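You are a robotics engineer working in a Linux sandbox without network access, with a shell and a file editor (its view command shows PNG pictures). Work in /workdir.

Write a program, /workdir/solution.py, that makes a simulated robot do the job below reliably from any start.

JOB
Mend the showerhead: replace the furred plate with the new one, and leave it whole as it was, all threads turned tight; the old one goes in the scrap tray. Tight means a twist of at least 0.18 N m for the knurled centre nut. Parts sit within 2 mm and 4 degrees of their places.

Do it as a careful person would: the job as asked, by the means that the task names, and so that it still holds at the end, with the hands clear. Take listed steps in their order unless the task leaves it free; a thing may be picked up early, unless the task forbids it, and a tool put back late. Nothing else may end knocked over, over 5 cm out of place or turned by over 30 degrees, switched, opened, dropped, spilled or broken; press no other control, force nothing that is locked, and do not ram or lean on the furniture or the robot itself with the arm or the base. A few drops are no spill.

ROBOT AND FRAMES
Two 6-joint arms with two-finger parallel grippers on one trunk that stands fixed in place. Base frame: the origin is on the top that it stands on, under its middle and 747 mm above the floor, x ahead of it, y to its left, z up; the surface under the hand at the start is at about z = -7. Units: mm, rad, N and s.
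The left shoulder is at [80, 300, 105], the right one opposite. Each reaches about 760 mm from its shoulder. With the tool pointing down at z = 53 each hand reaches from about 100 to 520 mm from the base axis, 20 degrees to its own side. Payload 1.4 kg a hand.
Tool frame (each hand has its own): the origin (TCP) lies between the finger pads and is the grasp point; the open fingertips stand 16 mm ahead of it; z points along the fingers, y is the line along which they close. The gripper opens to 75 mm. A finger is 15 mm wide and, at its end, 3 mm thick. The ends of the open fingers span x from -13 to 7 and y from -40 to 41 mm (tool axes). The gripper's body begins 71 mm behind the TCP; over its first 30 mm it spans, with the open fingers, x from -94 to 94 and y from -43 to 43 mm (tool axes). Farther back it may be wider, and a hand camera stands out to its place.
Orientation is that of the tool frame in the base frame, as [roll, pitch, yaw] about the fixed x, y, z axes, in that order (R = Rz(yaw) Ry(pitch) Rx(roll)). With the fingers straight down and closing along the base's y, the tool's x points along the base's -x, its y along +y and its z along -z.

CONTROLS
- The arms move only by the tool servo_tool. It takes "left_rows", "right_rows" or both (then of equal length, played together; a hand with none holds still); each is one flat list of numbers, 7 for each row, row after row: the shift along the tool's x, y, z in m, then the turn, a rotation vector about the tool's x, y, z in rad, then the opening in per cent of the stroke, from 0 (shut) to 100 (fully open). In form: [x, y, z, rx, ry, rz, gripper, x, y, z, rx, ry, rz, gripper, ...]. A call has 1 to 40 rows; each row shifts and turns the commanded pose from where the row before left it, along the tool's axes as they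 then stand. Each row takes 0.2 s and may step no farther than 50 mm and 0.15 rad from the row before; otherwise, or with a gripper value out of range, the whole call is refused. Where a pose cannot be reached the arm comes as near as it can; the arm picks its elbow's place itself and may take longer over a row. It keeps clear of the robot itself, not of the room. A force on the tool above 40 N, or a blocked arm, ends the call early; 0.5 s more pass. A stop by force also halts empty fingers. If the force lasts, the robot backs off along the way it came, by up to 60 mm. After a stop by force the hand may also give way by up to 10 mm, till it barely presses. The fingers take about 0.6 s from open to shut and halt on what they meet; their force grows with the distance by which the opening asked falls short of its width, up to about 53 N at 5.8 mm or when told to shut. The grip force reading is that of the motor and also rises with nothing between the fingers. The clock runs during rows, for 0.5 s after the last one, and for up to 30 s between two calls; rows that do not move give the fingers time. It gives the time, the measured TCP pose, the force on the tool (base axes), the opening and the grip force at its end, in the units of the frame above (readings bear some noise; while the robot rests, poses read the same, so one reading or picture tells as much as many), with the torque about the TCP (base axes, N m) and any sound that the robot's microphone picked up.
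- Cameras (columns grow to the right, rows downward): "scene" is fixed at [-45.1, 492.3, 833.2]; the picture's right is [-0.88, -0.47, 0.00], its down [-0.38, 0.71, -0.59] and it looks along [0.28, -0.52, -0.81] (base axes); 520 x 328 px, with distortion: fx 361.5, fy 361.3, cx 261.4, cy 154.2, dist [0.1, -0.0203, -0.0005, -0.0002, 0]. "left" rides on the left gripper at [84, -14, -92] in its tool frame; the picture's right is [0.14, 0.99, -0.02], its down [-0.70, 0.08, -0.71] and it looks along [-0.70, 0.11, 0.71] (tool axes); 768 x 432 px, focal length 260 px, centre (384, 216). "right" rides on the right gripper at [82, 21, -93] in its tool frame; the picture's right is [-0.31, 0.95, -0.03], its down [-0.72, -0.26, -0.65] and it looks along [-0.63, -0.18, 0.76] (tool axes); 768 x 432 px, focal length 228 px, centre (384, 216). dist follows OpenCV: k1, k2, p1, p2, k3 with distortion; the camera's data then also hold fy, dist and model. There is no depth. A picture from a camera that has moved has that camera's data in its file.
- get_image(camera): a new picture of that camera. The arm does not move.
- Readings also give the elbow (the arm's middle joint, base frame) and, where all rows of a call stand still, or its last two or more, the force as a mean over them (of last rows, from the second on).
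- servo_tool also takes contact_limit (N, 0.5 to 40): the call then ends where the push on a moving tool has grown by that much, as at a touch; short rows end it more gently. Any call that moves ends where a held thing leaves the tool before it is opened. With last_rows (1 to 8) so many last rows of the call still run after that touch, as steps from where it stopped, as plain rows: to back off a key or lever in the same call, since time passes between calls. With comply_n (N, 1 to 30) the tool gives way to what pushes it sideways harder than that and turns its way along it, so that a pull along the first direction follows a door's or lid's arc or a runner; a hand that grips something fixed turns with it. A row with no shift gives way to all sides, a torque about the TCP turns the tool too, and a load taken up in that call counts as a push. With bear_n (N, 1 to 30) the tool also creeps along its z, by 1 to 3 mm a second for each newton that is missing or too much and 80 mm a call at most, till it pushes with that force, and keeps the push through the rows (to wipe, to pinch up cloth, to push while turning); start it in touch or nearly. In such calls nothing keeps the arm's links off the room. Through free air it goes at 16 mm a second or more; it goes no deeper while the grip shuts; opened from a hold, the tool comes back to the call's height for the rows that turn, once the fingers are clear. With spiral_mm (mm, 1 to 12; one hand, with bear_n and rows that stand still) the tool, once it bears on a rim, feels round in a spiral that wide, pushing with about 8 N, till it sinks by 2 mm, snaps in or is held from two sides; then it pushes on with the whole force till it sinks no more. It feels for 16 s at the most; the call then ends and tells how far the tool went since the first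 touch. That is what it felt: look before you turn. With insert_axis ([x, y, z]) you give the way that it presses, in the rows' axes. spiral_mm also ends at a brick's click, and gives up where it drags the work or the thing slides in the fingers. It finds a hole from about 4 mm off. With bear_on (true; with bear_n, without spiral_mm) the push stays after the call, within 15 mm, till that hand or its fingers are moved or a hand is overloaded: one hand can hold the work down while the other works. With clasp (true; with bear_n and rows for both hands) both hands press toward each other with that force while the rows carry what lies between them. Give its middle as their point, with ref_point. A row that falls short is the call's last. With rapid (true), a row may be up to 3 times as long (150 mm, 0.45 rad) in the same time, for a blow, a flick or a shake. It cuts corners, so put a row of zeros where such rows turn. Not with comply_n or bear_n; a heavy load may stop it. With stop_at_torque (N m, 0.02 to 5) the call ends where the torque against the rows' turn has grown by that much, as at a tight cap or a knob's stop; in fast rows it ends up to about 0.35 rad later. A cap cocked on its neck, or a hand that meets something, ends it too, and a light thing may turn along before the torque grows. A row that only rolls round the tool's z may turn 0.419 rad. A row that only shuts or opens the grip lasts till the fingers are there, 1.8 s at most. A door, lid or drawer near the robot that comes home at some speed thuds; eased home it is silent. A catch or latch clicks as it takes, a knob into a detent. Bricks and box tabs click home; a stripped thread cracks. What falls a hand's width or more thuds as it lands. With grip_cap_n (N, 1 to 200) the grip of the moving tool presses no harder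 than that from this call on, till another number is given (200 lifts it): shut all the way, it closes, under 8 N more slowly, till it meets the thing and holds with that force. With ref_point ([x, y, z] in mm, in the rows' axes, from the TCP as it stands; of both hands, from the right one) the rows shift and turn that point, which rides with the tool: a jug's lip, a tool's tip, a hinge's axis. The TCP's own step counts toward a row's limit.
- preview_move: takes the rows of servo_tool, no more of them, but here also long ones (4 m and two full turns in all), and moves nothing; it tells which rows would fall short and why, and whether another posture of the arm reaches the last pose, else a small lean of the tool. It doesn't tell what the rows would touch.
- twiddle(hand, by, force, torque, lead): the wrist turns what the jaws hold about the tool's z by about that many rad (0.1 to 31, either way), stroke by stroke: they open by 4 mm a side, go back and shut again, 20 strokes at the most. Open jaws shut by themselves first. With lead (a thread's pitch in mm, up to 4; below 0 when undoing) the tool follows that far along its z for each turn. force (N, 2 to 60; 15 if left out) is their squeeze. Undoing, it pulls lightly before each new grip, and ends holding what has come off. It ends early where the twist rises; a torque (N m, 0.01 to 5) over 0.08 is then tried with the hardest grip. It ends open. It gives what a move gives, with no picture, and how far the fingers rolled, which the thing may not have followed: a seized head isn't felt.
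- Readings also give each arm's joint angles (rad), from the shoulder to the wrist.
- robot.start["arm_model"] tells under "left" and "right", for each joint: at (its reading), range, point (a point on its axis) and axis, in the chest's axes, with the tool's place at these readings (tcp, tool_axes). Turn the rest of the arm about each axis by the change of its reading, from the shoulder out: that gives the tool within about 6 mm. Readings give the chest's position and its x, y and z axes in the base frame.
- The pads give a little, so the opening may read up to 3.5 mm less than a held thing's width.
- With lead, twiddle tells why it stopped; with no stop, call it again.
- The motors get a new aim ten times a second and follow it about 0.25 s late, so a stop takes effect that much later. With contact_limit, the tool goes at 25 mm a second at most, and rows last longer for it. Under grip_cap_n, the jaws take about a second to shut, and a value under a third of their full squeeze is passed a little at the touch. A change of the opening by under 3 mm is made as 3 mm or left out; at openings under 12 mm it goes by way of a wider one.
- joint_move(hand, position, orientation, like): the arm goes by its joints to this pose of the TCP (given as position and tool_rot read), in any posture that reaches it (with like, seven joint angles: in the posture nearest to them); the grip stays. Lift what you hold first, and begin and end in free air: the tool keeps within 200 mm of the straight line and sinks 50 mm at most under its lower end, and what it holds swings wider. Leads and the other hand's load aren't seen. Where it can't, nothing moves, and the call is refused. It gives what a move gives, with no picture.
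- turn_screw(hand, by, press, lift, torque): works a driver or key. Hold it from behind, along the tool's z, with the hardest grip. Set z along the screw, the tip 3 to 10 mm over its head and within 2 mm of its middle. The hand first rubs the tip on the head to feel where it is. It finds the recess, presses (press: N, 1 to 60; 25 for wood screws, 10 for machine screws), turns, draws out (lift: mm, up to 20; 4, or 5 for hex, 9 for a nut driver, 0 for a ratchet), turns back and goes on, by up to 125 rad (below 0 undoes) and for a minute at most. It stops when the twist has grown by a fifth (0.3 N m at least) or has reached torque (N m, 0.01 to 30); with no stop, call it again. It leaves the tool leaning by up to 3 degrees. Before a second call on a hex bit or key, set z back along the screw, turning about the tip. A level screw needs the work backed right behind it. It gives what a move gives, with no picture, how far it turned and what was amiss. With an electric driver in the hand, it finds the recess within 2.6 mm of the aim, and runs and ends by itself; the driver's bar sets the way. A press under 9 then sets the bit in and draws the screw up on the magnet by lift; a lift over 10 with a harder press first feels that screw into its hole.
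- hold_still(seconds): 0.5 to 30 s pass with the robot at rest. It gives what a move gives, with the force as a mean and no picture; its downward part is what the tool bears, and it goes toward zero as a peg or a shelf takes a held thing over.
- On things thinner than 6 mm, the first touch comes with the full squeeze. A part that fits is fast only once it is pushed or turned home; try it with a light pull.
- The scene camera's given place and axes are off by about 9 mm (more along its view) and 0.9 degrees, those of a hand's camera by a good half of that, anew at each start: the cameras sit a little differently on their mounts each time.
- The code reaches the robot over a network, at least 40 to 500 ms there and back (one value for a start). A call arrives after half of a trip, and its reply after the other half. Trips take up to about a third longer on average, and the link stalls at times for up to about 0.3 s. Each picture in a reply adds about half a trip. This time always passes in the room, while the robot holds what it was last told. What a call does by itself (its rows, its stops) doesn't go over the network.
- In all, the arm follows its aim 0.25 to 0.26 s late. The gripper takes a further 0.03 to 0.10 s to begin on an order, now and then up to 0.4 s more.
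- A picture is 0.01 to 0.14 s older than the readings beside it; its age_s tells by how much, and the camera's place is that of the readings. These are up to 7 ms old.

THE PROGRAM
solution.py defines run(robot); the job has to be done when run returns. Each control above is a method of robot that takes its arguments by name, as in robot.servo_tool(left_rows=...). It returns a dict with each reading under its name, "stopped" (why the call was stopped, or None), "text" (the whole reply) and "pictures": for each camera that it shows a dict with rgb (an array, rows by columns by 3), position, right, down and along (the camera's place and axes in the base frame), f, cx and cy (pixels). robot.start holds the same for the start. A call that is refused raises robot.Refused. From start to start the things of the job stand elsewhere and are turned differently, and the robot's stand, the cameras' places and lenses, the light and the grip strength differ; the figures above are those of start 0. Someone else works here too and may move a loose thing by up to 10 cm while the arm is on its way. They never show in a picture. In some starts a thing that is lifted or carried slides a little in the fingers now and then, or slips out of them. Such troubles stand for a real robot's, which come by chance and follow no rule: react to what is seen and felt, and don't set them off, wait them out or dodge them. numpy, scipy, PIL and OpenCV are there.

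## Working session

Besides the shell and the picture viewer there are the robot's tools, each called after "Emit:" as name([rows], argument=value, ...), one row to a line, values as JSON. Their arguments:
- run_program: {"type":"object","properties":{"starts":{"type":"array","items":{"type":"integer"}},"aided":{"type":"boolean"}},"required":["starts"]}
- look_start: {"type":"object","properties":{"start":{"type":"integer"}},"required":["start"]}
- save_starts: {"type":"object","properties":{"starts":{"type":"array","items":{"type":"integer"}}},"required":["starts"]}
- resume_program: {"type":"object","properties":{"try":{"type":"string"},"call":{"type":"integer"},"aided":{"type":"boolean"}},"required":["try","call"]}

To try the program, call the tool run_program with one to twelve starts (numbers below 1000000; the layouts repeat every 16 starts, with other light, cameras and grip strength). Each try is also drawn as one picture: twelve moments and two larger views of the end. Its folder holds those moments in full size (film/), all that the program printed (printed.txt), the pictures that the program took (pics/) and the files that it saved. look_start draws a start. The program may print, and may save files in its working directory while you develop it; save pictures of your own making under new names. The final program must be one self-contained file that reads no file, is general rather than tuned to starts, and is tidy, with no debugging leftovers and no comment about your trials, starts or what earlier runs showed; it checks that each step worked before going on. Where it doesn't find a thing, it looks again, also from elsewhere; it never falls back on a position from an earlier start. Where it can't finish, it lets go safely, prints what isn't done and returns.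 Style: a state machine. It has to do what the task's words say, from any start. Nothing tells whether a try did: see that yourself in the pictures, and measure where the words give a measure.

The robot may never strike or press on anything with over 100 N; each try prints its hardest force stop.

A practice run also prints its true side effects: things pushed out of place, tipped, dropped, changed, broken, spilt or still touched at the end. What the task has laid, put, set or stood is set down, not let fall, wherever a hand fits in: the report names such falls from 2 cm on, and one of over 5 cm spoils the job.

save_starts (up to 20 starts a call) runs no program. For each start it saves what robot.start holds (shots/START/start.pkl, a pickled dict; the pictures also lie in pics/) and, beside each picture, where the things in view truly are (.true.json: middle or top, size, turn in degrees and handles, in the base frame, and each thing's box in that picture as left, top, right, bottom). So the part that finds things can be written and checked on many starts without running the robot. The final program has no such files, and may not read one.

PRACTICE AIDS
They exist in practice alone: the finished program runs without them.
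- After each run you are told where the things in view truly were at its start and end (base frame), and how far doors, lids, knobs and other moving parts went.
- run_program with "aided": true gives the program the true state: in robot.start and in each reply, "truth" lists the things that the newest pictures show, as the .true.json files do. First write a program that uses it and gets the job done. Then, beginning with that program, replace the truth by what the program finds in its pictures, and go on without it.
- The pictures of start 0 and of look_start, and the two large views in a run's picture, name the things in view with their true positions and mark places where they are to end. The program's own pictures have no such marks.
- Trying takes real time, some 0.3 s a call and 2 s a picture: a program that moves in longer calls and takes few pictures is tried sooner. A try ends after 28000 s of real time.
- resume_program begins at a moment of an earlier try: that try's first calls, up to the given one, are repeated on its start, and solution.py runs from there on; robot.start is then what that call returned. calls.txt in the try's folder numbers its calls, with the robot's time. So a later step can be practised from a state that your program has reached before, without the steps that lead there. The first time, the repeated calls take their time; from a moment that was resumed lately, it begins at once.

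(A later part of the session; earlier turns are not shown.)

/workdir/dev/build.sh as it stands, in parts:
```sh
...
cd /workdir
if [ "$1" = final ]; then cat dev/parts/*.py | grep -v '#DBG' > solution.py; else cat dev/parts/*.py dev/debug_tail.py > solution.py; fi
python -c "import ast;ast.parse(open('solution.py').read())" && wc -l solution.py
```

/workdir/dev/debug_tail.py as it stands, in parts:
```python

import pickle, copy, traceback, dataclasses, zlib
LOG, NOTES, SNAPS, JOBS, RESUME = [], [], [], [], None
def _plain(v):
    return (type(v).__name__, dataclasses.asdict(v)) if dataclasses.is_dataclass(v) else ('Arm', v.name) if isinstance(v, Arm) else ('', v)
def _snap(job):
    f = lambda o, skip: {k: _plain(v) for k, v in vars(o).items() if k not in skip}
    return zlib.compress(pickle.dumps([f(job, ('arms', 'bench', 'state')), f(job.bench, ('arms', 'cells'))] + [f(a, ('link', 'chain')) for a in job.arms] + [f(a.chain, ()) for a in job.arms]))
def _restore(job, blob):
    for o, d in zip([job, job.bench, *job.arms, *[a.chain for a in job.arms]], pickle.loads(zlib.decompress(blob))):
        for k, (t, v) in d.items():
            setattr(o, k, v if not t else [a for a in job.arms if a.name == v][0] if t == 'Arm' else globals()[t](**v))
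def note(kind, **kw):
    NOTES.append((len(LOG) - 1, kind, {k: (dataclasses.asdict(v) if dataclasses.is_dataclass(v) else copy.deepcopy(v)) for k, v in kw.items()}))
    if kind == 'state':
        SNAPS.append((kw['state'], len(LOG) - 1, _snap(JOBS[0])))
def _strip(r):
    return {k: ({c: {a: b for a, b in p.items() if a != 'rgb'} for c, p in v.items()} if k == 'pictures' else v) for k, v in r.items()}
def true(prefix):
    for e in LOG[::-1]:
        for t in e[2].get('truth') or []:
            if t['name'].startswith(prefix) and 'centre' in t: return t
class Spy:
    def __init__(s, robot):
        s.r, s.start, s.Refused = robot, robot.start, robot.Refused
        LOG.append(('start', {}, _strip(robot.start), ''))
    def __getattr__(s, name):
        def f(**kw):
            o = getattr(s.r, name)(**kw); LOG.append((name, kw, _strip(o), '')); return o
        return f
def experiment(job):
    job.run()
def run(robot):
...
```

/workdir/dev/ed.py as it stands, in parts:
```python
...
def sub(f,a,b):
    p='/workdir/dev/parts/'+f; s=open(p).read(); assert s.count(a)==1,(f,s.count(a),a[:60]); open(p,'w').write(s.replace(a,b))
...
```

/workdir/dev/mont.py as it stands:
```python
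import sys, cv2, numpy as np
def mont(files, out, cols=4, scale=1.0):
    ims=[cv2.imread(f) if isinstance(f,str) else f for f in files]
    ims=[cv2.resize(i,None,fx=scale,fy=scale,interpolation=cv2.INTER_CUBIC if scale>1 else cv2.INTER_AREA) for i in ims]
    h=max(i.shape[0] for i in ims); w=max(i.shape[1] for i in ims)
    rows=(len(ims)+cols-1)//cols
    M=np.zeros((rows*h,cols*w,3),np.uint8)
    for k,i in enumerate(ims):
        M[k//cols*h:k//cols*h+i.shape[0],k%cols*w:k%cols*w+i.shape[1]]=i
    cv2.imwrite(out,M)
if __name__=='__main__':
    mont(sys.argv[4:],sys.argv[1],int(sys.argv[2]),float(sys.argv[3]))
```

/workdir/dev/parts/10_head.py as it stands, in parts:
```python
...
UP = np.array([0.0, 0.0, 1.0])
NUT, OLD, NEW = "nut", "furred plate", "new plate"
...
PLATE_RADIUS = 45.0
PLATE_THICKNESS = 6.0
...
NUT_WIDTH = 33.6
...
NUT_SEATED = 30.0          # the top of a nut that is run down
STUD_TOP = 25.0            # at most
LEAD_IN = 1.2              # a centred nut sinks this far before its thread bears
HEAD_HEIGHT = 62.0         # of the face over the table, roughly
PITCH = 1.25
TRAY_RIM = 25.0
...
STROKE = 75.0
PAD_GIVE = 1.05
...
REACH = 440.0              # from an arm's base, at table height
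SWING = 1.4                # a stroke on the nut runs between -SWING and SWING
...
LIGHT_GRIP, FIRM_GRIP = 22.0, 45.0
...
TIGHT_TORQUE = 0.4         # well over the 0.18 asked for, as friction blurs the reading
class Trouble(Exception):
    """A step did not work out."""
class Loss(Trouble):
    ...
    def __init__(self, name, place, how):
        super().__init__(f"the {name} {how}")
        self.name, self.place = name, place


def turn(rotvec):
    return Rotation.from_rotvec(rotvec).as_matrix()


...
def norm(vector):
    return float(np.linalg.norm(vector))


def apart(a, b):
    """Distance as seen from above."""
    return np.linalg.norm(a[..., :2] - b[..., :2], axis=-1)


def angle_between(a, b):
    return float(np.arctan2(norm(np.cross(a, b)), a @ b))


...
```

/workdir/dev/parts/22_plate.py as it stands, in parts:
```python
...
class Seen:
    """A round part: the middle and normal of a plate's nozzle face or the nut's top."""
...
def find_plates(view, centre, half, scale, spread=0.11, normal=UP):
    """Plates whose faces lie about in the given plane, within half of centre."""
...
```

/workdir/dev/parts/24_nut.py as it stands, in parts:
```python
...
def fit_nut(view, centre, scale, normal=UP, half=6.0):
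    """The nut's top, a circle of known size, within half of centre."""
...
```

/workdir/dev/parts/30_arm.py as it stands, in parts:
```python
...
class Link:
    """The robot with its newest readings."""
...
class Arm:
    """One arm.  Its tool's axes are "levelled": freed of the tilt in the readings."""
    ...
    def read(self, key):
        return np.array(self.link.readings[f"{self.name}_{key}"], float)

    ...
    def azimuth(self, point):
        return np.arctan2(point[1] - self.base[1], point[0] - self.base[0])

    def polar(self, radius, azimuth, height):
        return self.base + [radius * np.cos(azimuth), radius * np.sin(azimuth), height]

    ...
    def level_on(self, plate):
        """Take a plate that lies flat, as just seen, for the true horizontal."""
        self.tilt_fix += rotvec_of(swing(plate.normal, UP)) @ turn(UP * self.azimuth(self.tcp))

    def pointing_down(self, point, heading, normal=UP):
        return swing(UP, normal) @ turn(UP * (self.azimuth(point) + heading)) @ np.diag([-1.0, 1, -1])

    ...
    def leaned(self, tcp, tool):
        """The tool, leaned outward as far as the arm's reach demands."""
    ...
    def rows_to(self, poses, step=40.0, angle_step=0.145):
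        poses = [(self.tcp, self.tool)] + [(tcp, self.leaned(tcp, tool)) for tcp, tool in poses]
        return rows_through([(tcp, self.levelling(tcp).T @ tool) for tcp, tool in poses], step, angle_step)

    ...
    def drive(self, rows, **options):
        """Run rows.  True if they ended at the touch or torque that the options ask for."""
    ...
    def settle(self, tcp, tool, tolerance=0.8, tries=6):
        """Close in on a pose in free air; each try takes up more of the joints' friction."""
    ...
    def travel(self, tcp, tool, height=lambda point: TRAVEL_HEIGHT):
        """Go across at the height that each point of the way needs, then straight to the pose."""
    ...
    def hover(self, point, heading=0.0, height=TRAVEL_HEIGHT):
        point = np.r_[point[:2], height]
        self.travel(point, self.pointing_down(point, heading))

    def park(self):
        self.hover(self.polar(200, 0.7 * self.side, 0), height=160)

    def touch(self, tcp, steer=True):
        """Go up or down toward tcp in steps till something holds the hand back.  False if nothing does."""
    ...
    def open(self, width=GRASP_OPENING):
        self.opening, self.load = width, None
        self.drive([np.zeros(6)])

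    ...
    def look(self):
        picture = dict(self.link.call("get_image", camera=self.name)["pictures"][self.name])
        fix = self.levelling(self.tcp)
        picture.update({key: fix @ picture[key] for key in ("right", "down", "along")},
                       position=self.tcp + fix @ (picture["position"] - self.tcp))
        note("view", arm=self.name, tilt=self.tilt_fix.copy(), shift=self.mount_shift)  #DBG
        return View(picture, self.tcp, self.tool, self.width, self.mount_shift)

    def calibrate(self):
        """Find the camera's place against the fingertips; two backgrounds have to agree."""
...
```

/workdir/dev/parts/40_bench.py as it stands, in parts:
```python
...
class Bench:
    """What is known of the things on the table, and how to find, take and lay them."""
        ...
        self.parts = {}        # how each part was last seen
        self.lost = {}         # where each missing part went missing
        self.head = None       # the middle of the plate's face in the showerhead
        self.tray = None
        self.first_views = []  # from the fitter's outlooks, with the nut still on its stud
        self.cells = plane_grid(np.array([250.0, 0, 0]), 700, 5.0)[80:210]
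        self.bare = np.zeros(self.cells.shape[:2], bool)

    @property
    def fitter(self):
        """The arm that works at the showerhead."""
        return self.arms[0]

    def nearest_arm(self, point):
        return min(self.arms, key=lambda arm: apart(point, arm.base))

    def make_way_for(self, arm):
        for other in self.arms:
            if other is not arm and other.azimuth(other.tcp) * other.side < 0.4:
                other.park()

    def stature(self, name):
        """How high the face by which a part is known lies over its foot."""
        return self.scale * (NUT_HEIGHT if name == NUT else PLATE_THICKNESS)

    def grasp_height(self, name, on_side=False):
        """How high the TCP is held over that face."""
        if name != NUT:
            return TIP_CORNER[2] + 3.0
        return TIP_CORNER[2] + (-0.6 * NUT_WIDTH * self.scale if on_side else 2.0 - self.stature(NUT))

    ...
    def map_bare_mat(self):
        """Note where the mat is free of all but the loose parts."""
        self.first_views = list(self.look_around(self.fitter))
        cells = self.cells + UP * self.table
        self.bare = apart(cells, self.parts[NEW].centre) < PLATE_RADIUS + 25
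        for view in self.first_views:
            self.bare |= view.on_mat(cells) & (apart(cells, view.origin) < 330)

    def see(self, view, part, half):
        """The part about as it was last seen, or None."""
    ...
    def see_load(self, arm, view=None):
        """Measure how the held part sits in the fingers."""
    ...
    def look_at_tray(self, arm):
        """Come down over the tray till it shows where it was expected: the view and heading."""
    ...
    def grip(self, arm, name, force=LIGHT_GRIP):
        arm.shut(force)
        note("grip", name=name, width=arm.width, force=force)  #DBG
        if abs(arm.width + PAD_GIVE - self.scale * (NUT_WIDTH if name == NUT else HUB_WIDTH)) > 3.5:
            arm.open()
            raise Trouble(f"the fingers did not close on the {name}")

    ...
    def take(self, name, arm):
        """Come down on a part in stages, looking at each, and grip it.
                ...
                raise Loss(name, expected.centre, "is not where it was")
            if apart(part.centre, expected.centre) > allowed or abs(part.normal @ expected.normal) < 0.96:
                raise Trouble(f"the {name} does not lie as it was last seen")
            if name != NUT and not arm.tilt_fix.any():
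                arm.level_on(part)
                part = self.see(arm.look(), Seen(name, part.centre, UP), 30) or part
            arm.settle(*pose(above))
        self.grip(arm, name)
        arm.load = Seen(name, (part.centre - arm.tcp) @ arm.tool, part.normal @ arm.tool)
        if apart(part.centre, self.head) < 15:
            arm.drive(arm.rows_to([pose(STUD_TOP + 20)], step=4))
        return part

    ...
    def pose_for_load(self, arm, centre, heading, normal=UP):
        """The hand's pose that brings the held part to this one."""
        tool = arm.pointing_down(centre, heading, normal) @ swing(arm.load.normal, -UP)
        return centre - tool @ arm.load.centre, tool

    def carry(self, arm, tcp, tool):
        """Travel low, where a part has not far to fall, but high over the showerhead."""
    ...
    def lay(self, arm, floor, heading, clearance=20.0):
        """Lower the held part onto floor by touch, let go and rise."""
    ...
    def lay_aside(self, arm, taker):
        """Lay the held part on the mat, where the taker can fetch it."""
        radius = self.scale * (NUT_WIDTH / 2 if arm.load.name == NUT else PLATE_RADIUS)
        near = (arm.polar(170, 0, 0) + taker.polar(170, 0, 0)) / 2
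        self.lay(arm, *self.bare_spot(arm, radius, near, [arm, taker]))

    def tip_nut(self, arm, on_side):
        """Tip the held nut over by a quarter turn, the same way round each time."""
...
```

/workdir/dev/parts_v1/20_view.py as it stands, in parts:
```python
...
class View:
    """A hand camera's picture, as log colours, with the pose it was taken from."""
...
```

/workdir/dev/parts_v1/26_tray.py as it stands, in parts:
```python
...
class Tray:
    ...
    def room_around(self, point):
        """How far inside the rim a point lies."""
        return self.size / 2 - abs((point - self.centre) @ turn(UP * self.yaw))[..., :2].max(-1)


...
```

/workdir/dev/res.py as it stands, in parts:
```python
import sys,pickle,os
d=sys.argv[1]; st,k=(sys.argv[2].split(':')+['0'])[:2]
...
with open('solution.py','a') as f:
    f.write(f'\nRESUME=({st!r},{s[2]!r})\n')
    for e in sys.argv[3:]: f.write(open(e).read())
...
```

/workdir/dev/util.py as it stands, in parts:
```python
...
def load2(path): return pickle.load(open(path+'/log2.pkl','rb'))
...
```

```bash
cd /workdir && cat dev/x_cap.py; echo ------; cat dev/x_tip.py; echo -----; cat dev/util.py; echo ----; cat dev/show.py dev/calls.py dev/moved.py; ls runs | tail -30
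```

```text
def experiment(job):
    arm, bench = job.fitter, job.bench
    stud = None
    centre, normal = job.seat(SWING)
    entry = (STUD_TOP + NUT_HEIGHT) * bench.scale
    bench.carry(arm, *bench.pose_for_load(arm, centre + normal * (entry + 20), SWING, normal))
    def rep():
        t = true('knu'); return '%s t%d' % (np.round((np.array(t['centre']) - STUD) @ arm.tool * [1, 1, -1], 1), t['tilt'])
    for dx, dy in [(0,0),(1.2,0),(-1.2,0),(0,1.2),(0,-1.2),(2.2,0),(-2.2,0),(0,2.2),(0,-2.2),(3.2,0),(-3.2,0),(2,2),(-2,-2),(0,0)]:
        for gap in (10, 6, 3):
            view = arm.look()
            bench.see_load(arm, view)
            plate = job.see_seat(view, SWING)
            if plate: centre, normal = plate.centre, plate.normal
            home, tool = bench.pose_for_load(arm, centre + normal * entry, SWING, normal)
            home = home + tool @ [dx, dy, 0]
            arm.settle(home + normal * gap, tool, tolerance=0.5, tries=3)
        s = f'{dx},{dy} pre ' + rep()
        arm.touch(home - normal * 15)
        job.gauge_nut(SWING)
        s += ' on ' + rep() + ' h%.1f' % job.nut_height
        a = np.linspace(0, 4 * np.pi, 25); r = np.minimum(a / 1.5, 4.5)
        p0, t0 = arm.tcp, arm.tool
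        arm.drive(arm.rows_to([(p0 + np.r_[q * np.cos(b), q * np.sin(b), -2], t0) for q, b in zip(r, a)] + [(p0 - UP * 2, t0)]))
        job.gauge_nut(SWING)
        s += ' rub ' + rep() + ' h%.1f' % job.nut_height
        print(s)
        arm.settle(arm.tcp + UP * 16, tool, tries=2)
------
def tpose(arm, point, heading, lean, d=13):
    tool = arm.pointing_down(point, heading) @ turn([0, lean, 0])
    return point - tool[:, 2] * d, tool
def T():
    t = true('knu'); return t['centre'], t['tilt'], t['yaw'], t['size']
def xtip(job, centre, heading, a, b):
    arm = job.fitter
    arm.travel(*tpose(arm, centre + UP * 50, heading, 0), height=lambda p: 60)
    arm.open(48)
    arm.settle(*tpose(arm, centre + UP * 35, heading, a), tolerance=1.5); note('tag', tag='lean'); arm.look()
    tcp, tool = tpose(arm, centre + UP * 8, heading, a)
    arm.settle(tcp, tool)
    if T()[1] < 45 or T()[1] > 135: arm.touch(tcp - UP * 30)
    else: arm.settle(tcp - UP * 10, tool)
    arm.look()
    z0 = arm.tcp[2] - tcp[2]
    arm.shut(FIRM_GRIP); w = arm.width
    arm.drive(arm.rows_to([tpose(arm, centre + UP * 25, heading, l) for l in np.linspace(a, b, 12)], step=10))
    t1 = T()[1]; arm.look()
    arm.touch(arm.tcp - UP * 50); t2 = T()[1]
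    arm.open(44)
    arm.settle(arm.tcp + UP * 45, arm.tool, tries=1)
    print('tip z0 %.1f w %.1f' % (z0, w), t1, t2, T())
def shots(job, off):
    arm = job.fitter
    c = np.array(T()[0]) + off
    for h, z in ((-1.4, 60), (-0.7, 35), (0, 60), (0, 14 if abs(T()[1]-90)>45 else 28), (0.7, 35), (1.4, 35)):
        arm.travel(c + UP * z, arm.pointing_down(c, h), height=lambda p: 0); arm.open(); note('tag', tag='shot'); arm.look()
def experiment(job):
    arm, bench = job.fitter, job.bench
    bench.take(arm, NUT)
    spot = arm.polar(250, 0.5, bench.table)
    bench.lay(arm, spot, 0.0)
    off = bench.places[NUT] - UP * 8 * bench.scale - T()[0]
    print(T(), off)
    for k in range(3):
        xtip(job, np.array(T()[0]) + off, -1.4, -0.68, 0.68)
        shots(job, off)
        if k in (0, 2):
            for r, a, z, h in ((200, 0.6, 170, 0), (200, -0.2, 180, 0), (300, 0.3, 170, -1.4), (330, -0.3, 170, 1.2)):
                arm.hover(arm.polar(r, a, 0), h, z); arm.shut(); note('tag', tag='far'); arm.look()
-----
import pickle, cv2, numpy as np
from scipy.spatial.transform import Rotation as Rot
from scipy.optimize import least_squares
from scipy.ndimage import map_coordinates, gaussian_filter1d
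np.set_printoptions(precision=2,suppress=True,linewidth=220)
def load(path):
    L=pickle.load(open(path+'/log.pkl','rb'))
    for e in L:
        for c,p in e[2].get('pictures',{}).items():
            p['rgb']=cv2.imdecode(np.frombuffer(p['png'],np.uint8),1)[...,::-1].copy()
    return L
def frames(L,h):
    out=[];last=None
    for i,(n,kw,r,tag) in enumerate(L):
        if h+'_position' in r: last=r
        if h in r.get('pictures',{}): out.append(dict(i=i,pic=r['pictures'][h],r=last,tag=tag,truth=r.get('truth')))
    return out
def camR(p): 
    M=np.stack([p['right'],p['down'],p['along']],1); u,s,vt=np.linalg.svd(M); return u@vt
def proj(p,X):
    Y=(X-p['position'])@camR(p)
    return Y[...,:2]/Y[...,2:]*p['f']+[p['cx'],p['cy']]
def toolpose(r,h): return np.array(r[h+'_position']),Rot.from_euler('xyz',r[h+'_tool_rot']).as_matrix()
def truth(L,name,i=None):
    t0=None
    for k,e in enumerate(L):
        for t in e[2].get('truth') or []:
            if t['name']==name and 'centre' in t: t0=t
        if i is not None and k>=i and t0: break
    return t0
def lib():
    import glob,types,sys
    m=types.ModuleType('sol'); sys.modules['sol']=m
    exec(compile(''.join(open(f).read() for f in sorted(glob.glob('/workdir/dev/parts/*.py'))),'sol','exec'),m.__dict__); return m
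def view(S,f,h,shift=np.zeros(3)):
    return S.View(f['pic'],*toolpose(f['r'],h),f['r'][h+'_gripper_width'],shift)

_lib=lib
def lib():
    m=_lib(); m.note=lambda *a,**k:None; return m
def load2(path): return pickle.load(open(path+'/log2.pkl','rb'))
def picfile(path,L,i):
    c=list(L[i][2]['pictures'])[0]; return f'{path}/pics/{i:03d}_{c}.png'
def view2(S,path,L,N,i):
    n=[k for j,t,k in N if j==i and t=='view'][0]; h=n['arm']
    r=[e[2] for e in L[:i+1] if 'left_position' in e[2]][-1]
    p=dict(L[i][2]['pictures'][h]); p['rgb']=cv2.imread(picfile(path,L,i))[...,::-1]
    tcp,R=toolpose(r,h); az=np.arctan2(tcp[1]-(300 if h=='left' else -300),tcp[0]-60)
    fix=S.turn(S.turn(S.UP*az)@n['tilt'])
    p.update({k:fix@p[k] for k in('right','down','along')},position=tcp+fix@(p['position']-tcp))
    return S.View(p,tcp,fix@R,r[h+'_gripper_width'],n['shift'])
def fmt(v):
    if isinstance(v,dict): return '{'+' '.join(fmt(x) for x in v.values())+'}'
    if isinstance(v,np.ndarray): return '['+' '.join(('%.1f' if abs(v).max()>1.01 else '%.2f')%x for x in v.ravel())+']'
    if isinstance(v,(list,tuple)): return '('+' '.join(map(fmt,v))+')'
    if isinstance(v,(float,np.floating)): return '%.3g'%v
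    return str(v)
def picfile(path,L,i):
    import glob,os
    F=sorted((f for f in glob.glob(path+'/pics/*.png') if not os.path.basename(f).startswith('000_')),key=lambda f:int(os.path.basename(f).split('_')[0]))
    I=[k for k,e in enumerate(L) if e[0]=='get_image']; F=F[len(F)-len(I):]
    return F[I.index(i)]
----
from util import *
import sys
# show.py rundir [from to] [kinds,comma | -excluded]
L,N=load2(sys.argv[1]); a,b=(int(sys.argv[2]),int(sys.argv[3])) if len(sys.argv)>3 else (0,1e9)
K=sys.argv[4] if len(sys.argv)>4 else '-'
for i,k,d in N:
    if a<=i<=b and k!='view' and ((k not in K[1:].split(',')) if K[0]=='-' else k in K.split(',')):
        print(i,k,' '.join(f'{x}={fmt(y)}' for x,y in d.items())[:200])
from util import *
import sys
L,N=load2(sys.argv[1]); a,b=int(sys.argv[2]),int(sys.argv[3]); name=sys.argv[4] if len(sys.argv)>4 else 'zz'
for i in range(a,min(b+1,len(L))):
    n,kw,o,_=L[i]; h='right' if 'right_rows' in kw or kw.get('camera')=='right' else 'left'
    s=f'{i} {n[:5]} {h[0]}'
    if h+'_rows' in kw: R=np.array(kw[h+'_rows']).reshape(-1,7); s+=f' n{len(R)} d{fmt(R[:,:3].sum(0)*1000)} rz{R[:,5].sum():.2f} '+' '.join(f'{k[:7]}={v}' for k,v in kw.items() if 'rows' not in k)
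    if h+'_position' in o: s+=f" p{fmt(np.array(o[h+'_position']))} F{fmt(np.array(o[h+'_contact_force']))} Tz{o[h+'_torque'][2]} w{o[h+'_gripper_width']} q4={o[h+'_joint angles'][4]:.2f}"
    for t in o.get('truth') or []:
        if t['name'].startswith(name): s+=f" T{[int(x) for x in t['centre']]} y{t['yaw']:.0f} t{t['tilt']}"
    s+=' '+str(o.get('stopped') or '')[8:70]+' '.join((k+':'+str(v))[:150] for k,v in o.items() if not k.startswith(('left_','right_','chest','stopped','left joints','right joints')) and k not in('text','time','truth','pictures','taken'))
    print(s)
from util import *
import glob,sys
# things that moved while no hand held them
for d in sorted(sum((glob.glob(f'runs/{r}_*') for r in sys.argv[1:]),[])):
    L,N=load2(d); last={}; out=[]
    st=lambda i:([k['state'] for j,t,k in N if t=='state' and j<i] or ['-'])[-1]
    for i,e in enumerate(L):
        for t in e[2].get('truth') or []:
            n=t['name']
            if 'centre' not in t or n.startswith('knu') and st(i) not in('TAKE_OLD','SCRAP_OLD','TAKE_NEW','FIT_NEW'): last.pop(n,0); continue
            c=np.array(t['centre'])
            if n in last:
                m=np.linalg.norm((c-last[n][1])[:2])
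                held=n.startswith('fur') and 'SCRAP_OLD' in (st(i),st(last[n][0]+1)) or n.startswith('new') and st(i)=='FIT_NEW'
                if not held and m>(5 if n[:3] in('fur','new','knu') else 1.5): out.append(f'{n[:7]} {m:.0f}mm {last[n][0]}-{i} {st(i)}')
            last[n]=(i,c)
    if out: print(d[5:],'; '.join(out[:6]))
015_start13
015_start14
015_start15
015_start25
015_start41
015_start8
015_start9
016_start112
016_start113
016_start114
016_start115
017_start112
017_start113
018_start128
018_start134
018_start137
018_start139
018_start143
018_start2
019_start128
019_start134
019_start137
019_start139
019_start143
019_start2
020_start137
021_start139
022_start134
023_start2
024_start128
```

View /workdir/start0/pics/000_scene.png

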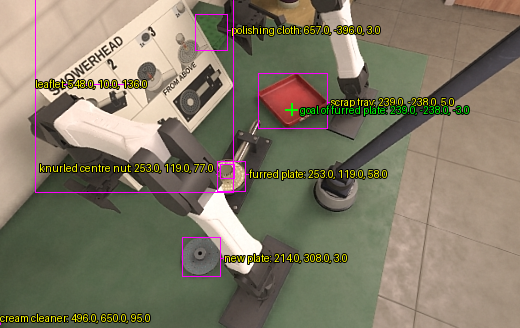

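```bash
cd /workdir && cat runs/024_start128/printed.txt; cat dev/an_start.py; ls -t dev/*.py | head -8; cat dev/a13.py
```

```text
0,0 pre [-2.   0.9 12. ] t0 on [-2.2 -0.5 10. ] t0 h41.5 rub [0.1 0.  9. ] t0 h37.6
1.2,0 pre [-0.  -0.1 12. ] t1 on [-0.  -0.1  9. ] t0 h37.7 rub [ 0.  -0.1  9. ] t0 h37.6
-1.2,0 pre [-3.5  1.1 13. ] t1 on [-3.5  1.1 10. ] t0 h42.3 rub [-3.4  1.2 10. ] t0 h42.5
0,1.2 pre [-2.1  0.8 13. ] t1 on [-2.1  0.8 10. ] t1 h41.4 rub [-2.   0.8 10. ] t1 h41.2
0,-1.2 pre [ 0.6 -0.8 10. ] t5 on [-0.1 -0.1  9. ] t0 h37.7 rub [ 0. -0.  9.] t0 h37.6
2.2,0 pre [ 0.8  0.4 13. ] t1 on [-0.  -0.2  9. ] t0 h37.6 rub [ 0.  -0.2  9. ] t0 h37.6
-2.2,0 pre [-5.6  0.6 11. ] t2 on [-5.8 -0.8 10. ] t2 h45.5 rub [-5.8 -0.8 10. ] t2 h44.8
0,2.2 pre [-3.3  2.5 11. ] t2 on [-2.4  3.1 10. ] t2 h41.8 rub [-2.6  1.7 10. ] t2 h41.8
0,-2.2 pre [-3.8 -1.7 10. ] t2 on [-3.2 -2.6  9.9] t2 h42.1 rub [-1.9 -2.7 10. ] t3 h40.8
3.2,0 pre [ 0.8  0.5 11. ] t2 on [-0.  -0.2  9. ] t0 h37.7 rub [ 0.  -0.1  9. ] t0 h37.7
-3.2,0 pre [-5.7  0.7 12. ] t0 on [-6.4  0.  10. ] t0 h45.4 rub [-5.  -0.2 10. ] t0 h44.9
2,2 pre [-0.5  2.  14. ] t0 on [-0.4  2.1 10. ] t0 h39.2 rub [-0.5  2.  10. ] t0 h39.3
-2,-2 pre [-4.5 -1.  12. ] t0 on [-3.9 -1.7 10. ] t0 h43.4 rub [-3.9 -1.8 10. ] t0 h43.2
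0,0 pre [-2.1  0.9 13. ] t0 on [-2.   0.9 10. ] t0 h41.1 rub [ 0. -0.  9.] t0 h37.5
from util import *
import glob,sys
S=lib()
for d in sorted(sum((glob.glob(f'runs/{r}_*') for r in sys.argv[1:]),[])):
    L,N=load2(d)
    sc=[k['scale'] for j,t,k in N if t=='measure']
    if not sc: continue
    s=sc[-1]; bloom=np.median([k['ratio'] for j,t,k in N if t=='nutheight'][:3])
    zend=truth(L,'knurled centre nut')['centre']
    for j,t,k in N:
        if t in('on','started') or (t=='spiral' and any(tt=='on' and jj<j for jj,tt,_ in N)):
            i=next(x for x in range(j+1,len(L)) if L[x][0]=='get_image')
            v=view2(S,d,L,N,i)
            pl=S.find_plates(v,v.tcp-S.UP*40,30,s)
            if not pl: continue
            pl=pl[0]
            nut=S.fit_nut(v,pl.centre+pl.normal*39*s,s*bloom,pl.normal,half=12)
            ex=(pl.centre-v.origin); ex-=pl.normal*(ex@pl.normal); ex/=S.norm(ex); ey=np.cross(pl.normal,ex); A=np.c_[ex,ey,pl.normal]
            dd=(nut.centre-pl.centre)@A
            T=truth(L,'knurled centre nut',i)
            print(d[5:],t[:3],'vis',fmt(dd/[1,1,s]),'true',fmt((np.array(T['centre'])-zend)@A),'tilt',T['tilt'],'s%.2f'%s)
dev/t_stray.py
dev/moved.py
dev/x_cap.py
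dev/mk_nutset.py
dev/shots.py
dev/x_tip.py
dev/util.py
dev/x_slip.py
from util import *
from mont import mont
import glob,sys
S=lib(); ims=[]
for d in sorted(glob.glob('runs/01[34]*')):
    L,N=load2(d); V=[i for i,k,x in N if k=='view']; o=[]
    for i,k,x in [n for n in N if n[1]=='mount'][:9]:
        a,b=view2(S,d,L,N,V[V.index(i)-1]),view2(S,d,L,N,i)
        sh=S.find_mount_shift(a,b); o.append(x['arm'][0]+fmt(sh)+('' if x['shift'] is None else '/'+fmt(x['shift'])))
        if sh is None: ims.append(np.clip(128+200*(b.log.max(-1)-a.log.max(-1)),0,255).astype(np.uint8)[130:330,230:540,None].repeat(3,2))
    print(d[5:],*o)
if ims: mont(ims,'dev/m1.png',4,1)
```

```bash
cd /workdir && python dev/show.py runs/019_start139 0 9999 nutheight,off,on,started,spiral,state,stroke,tight | cut -c1-150
```

```text
0 state state=PREPARE
25 state state=SURVEY
51 state state=MEASURE
64 nutheight height=29.4 ratio=0.977 q=0.886
64 nutheight height=29.7 ratio=0.984 q=0.766
64 nutheight height=29.8 ratio=0.987 q=0.863
82 state state=UNSCREW
109 nutheight height=31.6 ratio=0.982 q=0.683
134 nutheight height=33.8 ratio=0.988 q=0.691
174 off height=36.1
174 state state=LAY_NUT
189 state state=TAKE_OLD
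204 state state=SCRAP_OLD
217 state state=TAKE_OLD
236 state state=SCRAP_OLD
259 state state=TAKE_NEW
278 state state=FIT_NEW
305 state state=TAKE_NUT
317 state state=START_NUT
336 on err=[-0.1 -0.8 -5.8]
337 nutheight height=35.6 ratio=0.986 q=0.723
338 started err=[1.8 -2.6 -6.9]
346 nutheight height=36 ratio=0.973 q=0.644
347 state state=TIGHTEN
353 stroke stopped=False twist=0.0676 heading=-1.38 force=[1.7 -0.1 -0.1]
363 stroke stopped=False twist=0.0797 heading=-1.39 force=[3.0 -3.7 4.4]
368 stroke stopped=False twist=0.0849 heading=-1.38 force=[4.7 -5.1 2.6]
373 stroke stopped=False twist=0.12 heading=-1.38 force=[4.4 -4.1 3.0]
374 nutheight height=33.7 ratio=0.98 q=0.645
379 stroke stopped=False twist=0.0806 heading=-1.38 force=[4.9 -4.7 1.5]
384 stroke stopped=False twist=0.0751 heading=-1.38 force=[6.1 -6.0 2.3]
389 stroke stopped=False twist=0.0677 heading=-1.39 force=[-0.60 0.70 -0.20]
394 stroke stopped=False twist=0.103 heading=-1.38 force=[3.7 -4.0 1.7]
395 nutheight height=31.6 ratio=0.979 q=0.674
400 stroke stopped=False twist=0.0794 heading=-1.38 force=[-1.7 0.1 -1.1]
405 stroke stopped=False twist=0.0708 heading=-1.39 force=[3.0 -3.5 0.6]
410 stroke stopped=False twist=0.0846 heading=-1.38 force=[5.7 -6.7 1.1]
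416 stroke stopped=True twist=-0.0572 heading=-0.735 force=[-2.8 3.3 0.0]
417 nutheight height=29.8 ratio=0.98 q=0.678
424 tight twist=0.079 heading=1.4
425 tight twist=0.261 heading=1.38
426 tight twist=0.359 heading=1.37
427 tight twist=0.53 heading=1.35
427 state state=CHECK
430 nutheight height=28.6 ratio=0.986 q=0.723
```

```bash
cd /workdir && cat > dev/an_phase.py <<'E'
from util import *
import glob,sys
for d in sorted(sum((glob.glob(f'runs/{r}_*') for r in sys.argv[1:]),[])):
    L,N=load2(d); s=d[5:]+':'
    def at(i):
        for e in L[i:i+12]:
            for t in e[2].get('truth') or []:
                if t['name'].startswith('knu') and 'centre' in t: return t
    for j,t,k in N:
        if t in('off','on','started'):
            T=at(j); s+=f" {t} {T['yaw']:.0f}/{T['centre'][2]:.0f}" if T else f' {t} -'
        if t=='trouble': s+=' T:'+k['text'][4:24]
    print(s)
E
python dev/an_phase.py 013 014 015 017 019
```

```text
013_start0: on -16/85 started -172/84
013_start12: T:tray is not where it T:tray is not where it T:tray is not where it T:tray is not where it T:tray is not where it T:tray is not where it
013_start4: T:furred plate found n T:furred plate is not  on 132/86 started -24/86
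014_start1: on -4/93 started -165/88
014_start10: T:right camera does no T:right camera does no T:right camera does no T:right camera does no T:right camera does no T:right camera does no
014_start2: on -120/81 started 81/81 T:thread did not catch on -120/81 started 82/81 T:thread did not catch on -120/81 started 81/78
014_start3: on 165/83 started 5/82
014_start5: on -53/87 started 145/86
014_start6: on 99/89 started -57/88
014_start7: T:new plate is not whe on -141/86 started 57/85
014_start9: T:nut slipped out of t
015_start10: on -168/86 started 37/85
015_start11: on -151/79 started 50/78
015_start12: on -62/93 started 138/92
015_start13: T:new plate is not whe on 73/87 started -86/86
015_start14: T:furred plate is not  T:furred plate slipped on -134/84 started 71/84
015_start15: T:new plate is not whe on 33/87 started -127/83
015_start25: T:furred plate is not  on 169/92 started 7/90
015_start41: T:furred plate is not  on 167/90 started 7/90
015_start8: on -69/76 started 131/75
015_start9: on 167/93 started 7/90
017_start112: on -10/85 started -169/84
017_start113: on -11/89 started -171/88
019_start128: off -20/93 T:fingers did not clos on -10/85 started -170/84
019_start134: off 102/97 on 104/89 started -56/88
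019_start137: off 168/96 T:nut does not show in T:nut does not show in T:nut does not show in T:nut does not show in T:nut does not show in T:nut does not show in
019_start139: off -154/88 on -153/79 started 49/78
019_start143: off 32/96 T:furred plate is not  on 34/84 started -127/83
019_start2: off -110/86 T:furred plate slipped T:furred plate is not  on -114/78 started 84/78
```

```bash
cd /workdir && cat > dev/parts/50_job.py <<'E'
# -------------------------------------------------------------------- the job

class State(Enum):
    """The steps in their order, each with what it has to achieve."""
    PREPARE = "calibrating the hand cameras"
    SURVEY = "finding the parts"
    MEASURE = "measuring the showerhead"
    UNSCREW = "unscrewing the nut"
    LAY_NUT = "laying the nut aside"
    TAKE_OLD = "taking the furred plate"
    SCRAP_OLD = "laying the furred plate in the tray"
    TAKE_NEW = "taking the new plate"
    FIT_NEW = "seating the new plate"
    TAKE_NUT = "taking the nut"
    START_NUT = "starting the nut on its thread"
    TIGHTEN = "tightening the nut"
    CHECK = "checking the finished work"
    DONE = "done"


class Job:
    """The state machine: each state has a method of its name that returns the next.

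    A state that runs into trouble is entered again, and sorts out from what
    the hands hold and the cameras show how to go on.
    """
    VISITS = 10   # of one state, at most
    # The states that finish a piece of the work, each with the one that begins it.
    GOALS = {State.SCRAP_OLD: State.TAKE_OLD, State.FIT_NEW: State.TAKE_NEW,
             State.TIGHTEN: State.TAKE_NUT, State.CHECK: State.CHECK}

    def __init__(self, robot):
        link = Link(robot)
        self.bench = Bench([Arm(link, "left"), Arm(link, "right")])
        self.state = State.PREPARE
        self.achieved = set()
        self.retrying = False
        self.scrapper = None      # the arm that laid the furred plate in the tray
        self.seat_terms = None    # how the seated plate appears, over the heading
        self.nut_height = None    # of the nut's top over the plate's face, at scale 1
        self.start_height = None  # the same where its thread begins

    def run(self):
        visits = Counter()
        while self.state is not State.DONE and visits[self.state] < self.VISITS:
            note("state", state=self.state.name)  #DBG
            visits[self.state] += 1
            try:
                self.state = getattr(self, self.state.name.lower())()
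                self.retrying = False
            except FAULTS as fault:
                print(f"Trouble while {self.state.value}: {fault}.")
                note("trouble", text=str(fault))  #DBG
                self.retrying = True
                if isinstance(fault, Loss):
                    self.bench.lost[fault.name] = fault.place
        if self.state is State.DONE:
            print("The showerhead is mended.")
        else:
            self.give_up()

    def next_task(self):
        return next(first for goal, first in self.GOALS.items() if goal not in self.achieved)

    def give_up(self):
        for arm in self.bench.arms:
            with suppress(*FAULTS):
                if arm.load:
                    self.bench.lay_aside(arm, arm)
            with suppress(*FAULTS):
                if arm.load:
                    arm.touch(np.r_[arm.tcp[:2], self.bench.table])
                arm.open()
                arm.park()
        undone = "; ".join(goal.value for goal in self.GOALS if goal not in self.achieved)
        print(f"Stopped while {self.state.value}.  Not done: {undone}.")

    # Looking at the showerhead

    def seat(self, heading):
        """The middle and normal of the seated plate's face, as they appear at this heading."""
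        eye, ray, normal = ([1, np.cos(heading), np.sin(heading)] @ self.seat_terms).reshape(3, 3)
        return eye + ray * self.bench.scale, normal / norm(normal)

    def over_seat(self, heading, height):
        centre, normal = self.seat(heading)
        return centre + normal * height, self.bench.fitter.pointing_down(centre, heading, normal)

    def set_scale(self, scale):
        """Take the parts' size, and with it their distances, before any is moved."""
        bench = self.bench
        bench.scale = scale
        bench.parts[OLD] = Seen(OLD, *self.seat(SWING))
        bench.head = bench.parts[OLD].centre
        bench.table = bench.head[2] - HEAD_HEIGHT * scale
        bench.parts[NEW] = Seen(NEW, np.r_[bench.parts[NEW].centre[:2], bench.table + bench.stature(NEW)], UP)

    def see_seat(self, view):
        """The plate that lies in the showerhead."""
        centre, normal = self.seat(self.bench.fitter.heading(view.tcp, view.tool))
        for plate in find_plates(view, centre, 25, self.bench.scale, normal=normal):
            note("seat", d=plate.centre - centre, a=angle_between(plate.normal, normal))  #DBG
            if norm(plate.centre - centre) < 6:
                return plate
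        return None

    def see_nut_height(self, view, plate):
        """How high the nut's top stands on the plate's axis and how enlarged it shows, or None."""
        scale = self.bench.scale
        nut = fit_nut(view, plate.centre + plate.normal * (NUT_SEATED + 4) * scale, scale, plate.normal, half=8)
        if not nut or nut.quality < 0.45:
            return None
        lines = np.column_stack([plate.normal * scale, view.origin - nut.centre])
        height, bloom = np.linalg.lstsq(lines, view.origin - plate.centre, rcond=None)[0]
        note("nutheight", height=height, ratio=bloom, q=nut.quality)  #DBG
        return (height, bloom) if abs(bloom - 1) < 0.06 and height > NUT_SEATED - 4 else None

    def gauge_nut(self):
        """Update the nut's height from a picture.  False if it does not show on its stud."""
        view = self.bench.fitter.look()
        plate = self.see_seat(view)
        gauge = plate and self.see_nut_height(view, plate)
        if gauge:
            self.nut_height = gauge[0]
            self.bench.nut_bloom += 0.4 * (gauge[1] - self.bench.nut_bloom)
        return bool(gauge)

    def nut_is_on_stud(self):
        """Step back for a clear view, from a second side if need be."""
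        arm = self.bench.fitter
        self.bench.make_way_for(arm)
        arm.open()
        for heading in (SWING, 0):
            arm.travel(*self.over_seat(heading, 65))
            arm.open(STROKE)
            if self.gauge_nut():
                return True
        return False

    def old_is_scrapped(self):
        bench = self.bench
        plate = bench.see(bench.look_at_tray(self.scrapper)[0], bench.parts[OLD], 140)
        note("scrapped", room=plate and bench.tray.room_around(plate.centre))  #DBG
        return (plate is not None and angle_between(plate.normal, UP) < 0.12
                and bench.tray.room_around(plate.centre) > 0.7 * PLATE_RADIUS)

    # Working the nut

    def nut_pose(self, heading, rise=0.0):
        bench = self.bench
        return self.over_seat(heading, self.nut_height * bench.scale + bench.grasp_height(NUT) + rise)

    def roll(self, start, end, lead=0.0, **options):
        """Turn the hand about the stud from one heading to another, rising by lead a turn."""
        arm = self.bench.fitter
        headings = np.linspace(start, end, int(abs(end - start) / 0.145) + 2)
        poses = [self.nut_pose(at, lead * (at - start) / (2 * np.pi)) for at in headings]
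        offset, fix = arm.tcp - poses[0][0], arm.tool @ arm.leaned(*poses[0]).T
        poses = [(tcp + offset, fix @ tool) for tcp, tool in poses[1:]]
        return arm.drive(arm.rows_to(poses, angle_step=0.149), **options)

    def grip_nut_at(self, heading, force):
        """Bring the open fingers round the nut on its stud and shut them."""
        arm = self.bench.fitter
        tcp, tool = self.nut_pose(heading)
        arm.open()
        if norm(arm.tcp - tcp) < 20:
            self.roll(arm.heading(arm.tcp, arm.tool), heading)
        else:
            arm.travel(tcp + UP * 26, tool)
            arm.settle(tcp + UP * 22, tool, tolerance=1.5)
        arm.settle(tcp, tool)
        self.bench.grip(arm, NUT, force)

    def thread_holds(self):
        """Pull lightly on the gripped nut."""
        arm = self.bench.fitter
        return arm.touch(arm.tcp + UP * 7, steer=False)

    def set_nut_on_stud(self, nudge):
        """Aim the held nut at the plate's axis and lower it.  Returns how far off it came to rest."""
        arm, bench = self.bench.fitter, self.bench
        plate = Seen(NEW, *self.seat(SWING))
        entry = self.start_height * bench.scale + LEAD_IN

        def pose(gap):
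            return bench.pose_for_load(arm, plate.centre + nudge + plate.normal * (entry + gap), SWING, plate.normal)

        bench.carry(arm, *pose(22))
        for gap in (12, 8, 5):
            view = arm.look()
            bench.see_load(arm, view)
            plate = self.see_seat(view) or plate
            arm.settle(*pose(gap), tolerance=0.5, tries=3)
        arm.touch(pose(-15)[0])
        view = arm.look()
        plate = self.see_seat(view) or plate
        to_nut, to_stud = bench.see_load(arm, view).centre - view.origin, plate.centre + plate.normal * entry - view.origin
        stretch = (to_stud @ plate.normal) / (to_nut @ plate.normal)
        bench.nut_bloom *= np.clip(stretch, 0.97, 1.03)
        note("on", err=(to_nut * stretch - to_stud) @ arm.tool, stretch=stretch)  #DBG
        return norm(to_nut * stretch - to_stud)

    def pull_tight(self):
        """Turn on in small steps till the twist is there."""
        arm = self.bench.fitter
        self.grip_nut_at(SWING, FIRM_GRIP)
        for _ in range(25):
            arm.drive([np.r_[0, 0, 0, 0, 0, 0.025]])
            note("tight", twist=arm.twist, heading=arm.heading(arm.tcp, arm.tool))  #DBG
            if arm.twist > TIGHT_TORQUE:
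                return True
        return False

    # The states

    def prepare(self):
        for arm in self.bench.arms:
            arm.hover(arm.polar(230, arm.azimuth(arm.tcp), 0), height=160)
            arm.park()
        for arm in self.bench.arms:
            self.bench.make_way_for(arm)
            arm.calibrate()
        return State.SURVEY

    def survey(self):
        bench = self.bench
        for arm in bench.arms:
            bench.survey(arm)
        if len(bench.parts) < 2 or not bench.tray:
            raise Trouble("the plates and the tray were not all seen")
        bench.arms.sort(key=lambda arm: apart(bench.parts[OLD].centre, arm.base))
        return State.MEASURE

    def measure(self):
        """Level the arm on the head; views from three sides give its size and place."""
        arm, bench = self.bench.fitter, self.bench
        bench.make_way_for(arm)
        views, plates, headings = [], [], np.array([0, -SWING, 0, SWING])
        for heading, height in zip(headings, (90, 65, 65, 65)):
            place = bench.parts[OLD].centre
            arm.travel(place + UP * height, arm.pointing_down(place, heading), lambda point: place[2] + 65)
            arm.open(STROKE)
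            views.append(arm.look())
            plates.append(bench.see(views[-1], Seen(OLD, place, UP), 60))
            if not plates[-1]:
                raise Trouble("the furred plate does not show from above")
            if len(plates) == 1:
                arm.level_on(plates[0])
        views, plates, headings = views[1:], plates[1:], headings[1:]
        gauges = list(filter(None, map(self.see_nut_height, views, plates)))
        if not gauges:
            raise Trouble("the nut does not show on its stud")
        self.nut_height, bench.nut_bloom = np.median(gauges, axis=0)
        eyes = np.array([view.origin for view in views])
        rays = ([plate.centre for plate in plates] - eyes) / bench.scale
        terms = np.column_stack([np.ones(3), np.cos(headings), np.sin(headings)])
        self.seat_terms = np.linalg.solve(terms, np.hstack([eyes, rays, [p.normal for p in plates]]))
        spread = rays - rays.mean(0)
        self.set_scale(-np.sum(spread * eyes) / np.sum(spread ** 2))
        note("measure", scale=bench.scale, table=bench.table)  #DBG
        bench.look_at_tray(bench.nearest_arm(bench.tray.centre))
        bench.map_bare_mat()
        return State.UNSCREW

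    def unscrew(self):
        arm, bench, widths = self.bench.fitter, self.bench, []
        if self.retrying:
            bench.lost[NUT] = bench.head
            return State.TAKE_NUT
        for stroke in range(40):
            self.grip_nut_at(-SWING, FIRM_GRIP if stroke < 2 else LIGHT_GRIP)
            if not self.start_height:
                widths.append(arm.width + PAD_GIVE)
                self.set_scale(np.mean(widths) / NUT_WIDTH)
            self.roll(-SWING, SWING, PITCH)
            self.nut_height += PITCH * SWING / np.pi
            if stroke % 3 == 2:
                self.gauge_nut()
            if self.nut_height > NUT_SEATED + 3 and not self.thread_holds():
                arm.load = Seen(NUT, UP * bench.grasp_height(NUT), -UP)
                self.start_height = self.start_height or self.nut_height - PITCH / 4
                note("measure", scale=bench.scale, table=bench.table)  #DBG
                note("off", height=self.nut_height)  #DBG
                return State.LAY_NUT
        raise Trouble("the nut does not come off")

    def lay_nut(self):
        bench = self.bench
        if not bench.holder:
            return State.TAKE_NUT
        bench.lay_aside(bench.holder, bench.fitter)
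        return self.next_task()

    def take_old(self):
        bench = self.bench
        in_head = apart(bench.parts[OLD].centre, bench.head) < 15
        if not bench.holder:
            bench.take(OLD, bench.fitter if in_head else bench.nearest_arm(bench.tray.centre))
        return State.SCRAP_OLD

    def scrap_old(self):
        arm, bench = self.bench.holder, self.bench
        if not arm:
            return State.TAKE_OLD
        if apart(bench.tray.centre, arm.base) > REACH and arm is not bench.nearest_arm(bench.tray.centre):
            bench.lay_aside(arm, bench.nearest_arm(bench.tray.centre))
            return State.TAKE_OLD
        heading = bench.look_at_tray(arm)[1]
        bench.lay(arm, np.r_[bench.tray.centre[:2], bench.table + 4], heading, TRAY_RIM + 8)
        self.scrapper = arm
        if self.old_is_scrapped():
            self.achieved.add(State.SCRAP_OLD)
        return self.next_task()

    def take_new(self):
        if not self.bench.holder:
            self.bench.take(NEW, self.bench.fitter)
        return State.FIT_NEW

    def fit_new(self):
        arm, bench = self.bench.holder, self.bench
        if arm is not bench.fitter or self.retrying:
            if arm:
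                bench.lay_aside(arm, bench.fitter)
            return State.TAKE_NEW
        centre, normal = self.seat(SWING)
        entry = (STUD_TOP + PLATE_THICKNESS) * bench.scale
        bench.carry(arm, *bench.pose_for_load(arm, centre + normal * (entry + 20), SWING, normal))
        bench.see_load(arm)
        home, tool = bench.pose_for_load(arm, centre, SWING, normal)
        for gap in (12, 7, 3):
            arm.settle(home + normal * (entry + gap), tool, tolerance=0.5, tries=3)
        note("entry", err=arm.tcp - home - normal * (entry + 3))  #DBG
        if not arm.touch(home + normal * (entry - 4)):
            arm.touch(home - normal * 15, steer=False)
        note("in", err=arm.tcp - home)  #DBG
        if (arm.tcp - home) @ normal > 2.5:
            arm.drive([np.zeros(6)] * 10, bear_n=8, spiral_mm=5)
            note("spiral", err=arm.tcp - home)  #DBG
        if (bench.see_load(arm).centre - centre) @ normal > 12:
            raise Trouble("the plate did not go over the stud")
        bench.parts[NEW] = Seen(NEW, centre, normal)
        arm.open(STROKE)
        arm.settle(*self.over_seat(SWING, 60), tries=2)
        plate = self.see_seat(arm.look())
        if not plate or abs((plate.centre - centre) @ normal) > 2:
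            raise Trouble("the plate does not lie on its seat")
        self.achieved.add(State.FIT_NEW)
        return self.next_task()

    def take_nut(self):
        bench, fitted = self.bench, State.FIT_NEW in self.achieved
        if bench.holder:
            return State.LAY_NUT
        if NUT in bench.lost and self.nut_is_on_stud():
            del bench.lost[NUT]
            return State.TIGHTEN if fitted and self.nut_height < self.start_height - 1 else State.UNSCREW
        nut = bench.take(NUT, bench.fitter)
        if not nut.upright:
            bench.lost[NUT] = bench.tip_nut(bench.holder, nut.on_side)
            return State.TAKE_NUT
        return State.START_NUT if fitted else State.LAY_NUT

    def start_nut(self):
        arm = self.bench.fitter
        if not arm.load or self.retrying:
            return State.LAY_NUT
        self.nut_height = self.start_height
        for x, y in ((0, 0), (0, 0), (0, 1), (0, -1), (1, 0), (-1, 0)):
            if self.set_nut_on_stud(np.array([x, y, 0])) < 3:
                self.roll(SWING, -SWING, bear_n=4)
                note("started", err=arm.tcp - self.nut_pose(-SWING)[0])  #DBG
                if self.thread_holds():
                    arm.open()
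                    return State.TIGHTEN
        raise Trouble("the thread did not catch")

    def tighten(self):
        arm, jams = self.bench.fitter, 0
        if self.retrying:
            self.bench.lost[NUT] = self.bench.head
            return State.TAKE_NUT
        for stroke in range(40):
            self.grip_nut_at(SWING, LIGHT_GRIP)
            stopped = self.roll(SWING, -SWING, PITCH, stop_at_torque=0.18)
            self.nut_height -= PITCH * (SWING - arm.heading(arm.tcp, arm.tool)) / (2 * np.pi)
            note("stroke", stopped=stopped, twist=arm.twist, force=arm.read("contact_force"))  #DBG
            if stopped or stroke % 4 == 3:
                self.gauge_nut()
            if stopped and self.nut_height > NUT_SEATED + 2.5:
                jams += 1
                if jams == 4:
                    return State.UNSCREW
            elif stopped and self.pull_tight():
                self.achieved.add(State.TIGHTEN)
                return self.next_task()
        raise Trouble("the nut does not come tight")

    def check(self):
        if not self.nut_is_on_stud() or self.nut_height > NUT_SEATED + 2.5:
            raise Trouble("the nut does not show on its seat")
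        if not self.old_is_scrapped():
            self.achieved.discard(State.SCRAP_OLD)
            return self.next_task()
        for arm in self.bench.arms:
            arm.park()
        return State.DONE


def run(robot):
    Job(robot).run()
E
cd dev && python - <<'E'
from ed import *
import inspect,ed
print(inspect.getsource(ed))
E
```

```text
import re
def sub(f,a,b):
    p='/workdir/dev/parts/'+f; s=open(p).read(); assert s.count(a)==1,(f,s.count(a),a[:60]); open(p,'w').write(s.replace(a,b))
def method(f,name,text,indent='    '):
    """replace def name(...) up to the next def/comment/class at the same or lower indent"""
    p='/workdir/dev/parts/'+f; s=open(p).read()
    m=re.search(r'^'+indent+r'def '+name+r'\(.*?\n(?=\n+(?:'+indent+r')?\S|\n*\Z)',s,re.S|re.M); assert m,name
    open(p,'w').write(s[:m.start()]+text.lstrip('\n')+s[m.end():] if text else s[:m.start()]+s[m.end()+1:])
```

```bash
cd /workdir/dev && python - <<'E'
from ed import *
sub('10_head.py','''        self.name, self.place = name, place
''','''        self.name, self.place = name, place


FAULTS = (Trouble, ValueError, cv2.error)   # the latter two from a fit that degenerates
''')
sub('40_bench.py','''    def nearest_arm(self, point):''','''    @property
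    def holder(self):
        """The arm that holds a part, or None."""
        return next((arm for arm in self.arms if arm.load), None)

    def nearest_arm(self, point):''')
sub('40_bench.py','''        arm.load = Seen(name, (part.centre - arm.tcp) @ arm.tool, part.normal @ arm.tool)
''','''        arm.load = Seen(name, (part.centre - arm.tcp) @ arm.tool, part.normal @ arm.tool if part.upright else -UP)
''')
s=open('debug_tail.py').read()
a=s.index('def _plain'); b=s.index('def note')
s=s[:a]+'''def _plain(v):
    if isinstance(v, Arm): return ('Arm', v.name)
    if isinstance(v, State): return ('State', v.name)
    if isinstance(v, View):
        if not hasattr(v, 'jpg'): v.jpg = cv2.imencode('.jpg', np.uint8(np.exp(v.log) - 7.5), [cv2.IMWRITE_JPEG_QUALITY, 92])[1].tobytes()
        return ('View', {k: x for k, x in vars(v).items() if k != 'log'})
    if dataclasses.is_dataclass(v): return (type(v).__name__, dataclasses.asdict(v))
    if isinstance(v, dict): return ('dict', {k: _plain(x) for k, x in v.items()})
    if isinstance(v, (list, set)): return (type(v).__name__, [_plain(x) for x in v])
    return ('', copy.deepcopy(v))
def _rich(p, arms):
    t, v = p
    if t == 'Arm': return arms[v]
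    if t == 'State': return State[v]
    if t == 'View':
        o = View.__new__(View); vars(o).update(v); o.log = np.log(cv2.imdecode(np.frombuffer(o.jpg, np.uint8), 1).astype(np.float32) + 8); return o
    if t == 'dict': return {k: _rich(x, arms) for k, x in v.items()}
    if t in ('list', 'set'): return {'list': list, 'set': set}[t](_rich(x, arms) for x in v)
    return globals()[t](**v) if t else v
def _objects(job):
    arms = sorted(job.bench.arms, key=lambda a: a.name)
    return [job, job.bench, *arms, *[a.chain for a in arms]]
def _snap(job):
    return [{k: _plain(v) for k, v in vars(o).items() if k not in ('bench', 'cells', 'link', 'chain')} for o in _objects(job)]
def _restore(job, blob):
    arms = {a.name: a for a in job.bench.arms}
    for o, d in zip(_objects(job), pickle.loads(zlib.decompress(base64.b64decode(blob)))):
        for k, p in d.items(): setattr(o, k, _rich(p, arms))
'''+s[b:]
s=s.replace('dataclasses, zlib','dataclasses, zlib, base64')
open('debug_tail.py','w').write(s)
s=open('res.py').read().replace('import sys,pickle,os','import sys,pickle,os,zlib,base64').replace('{s[2]!r}','{base64.b64encode(zlib.compress(pickle.dumps(s[2])))!r}')
open('res.py','w').write(s)
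E
cd /workdir && dev/build.sh && python dev/smoke.py 100
```

```text
1509 solution.py
undefined set()
replayed 101
```

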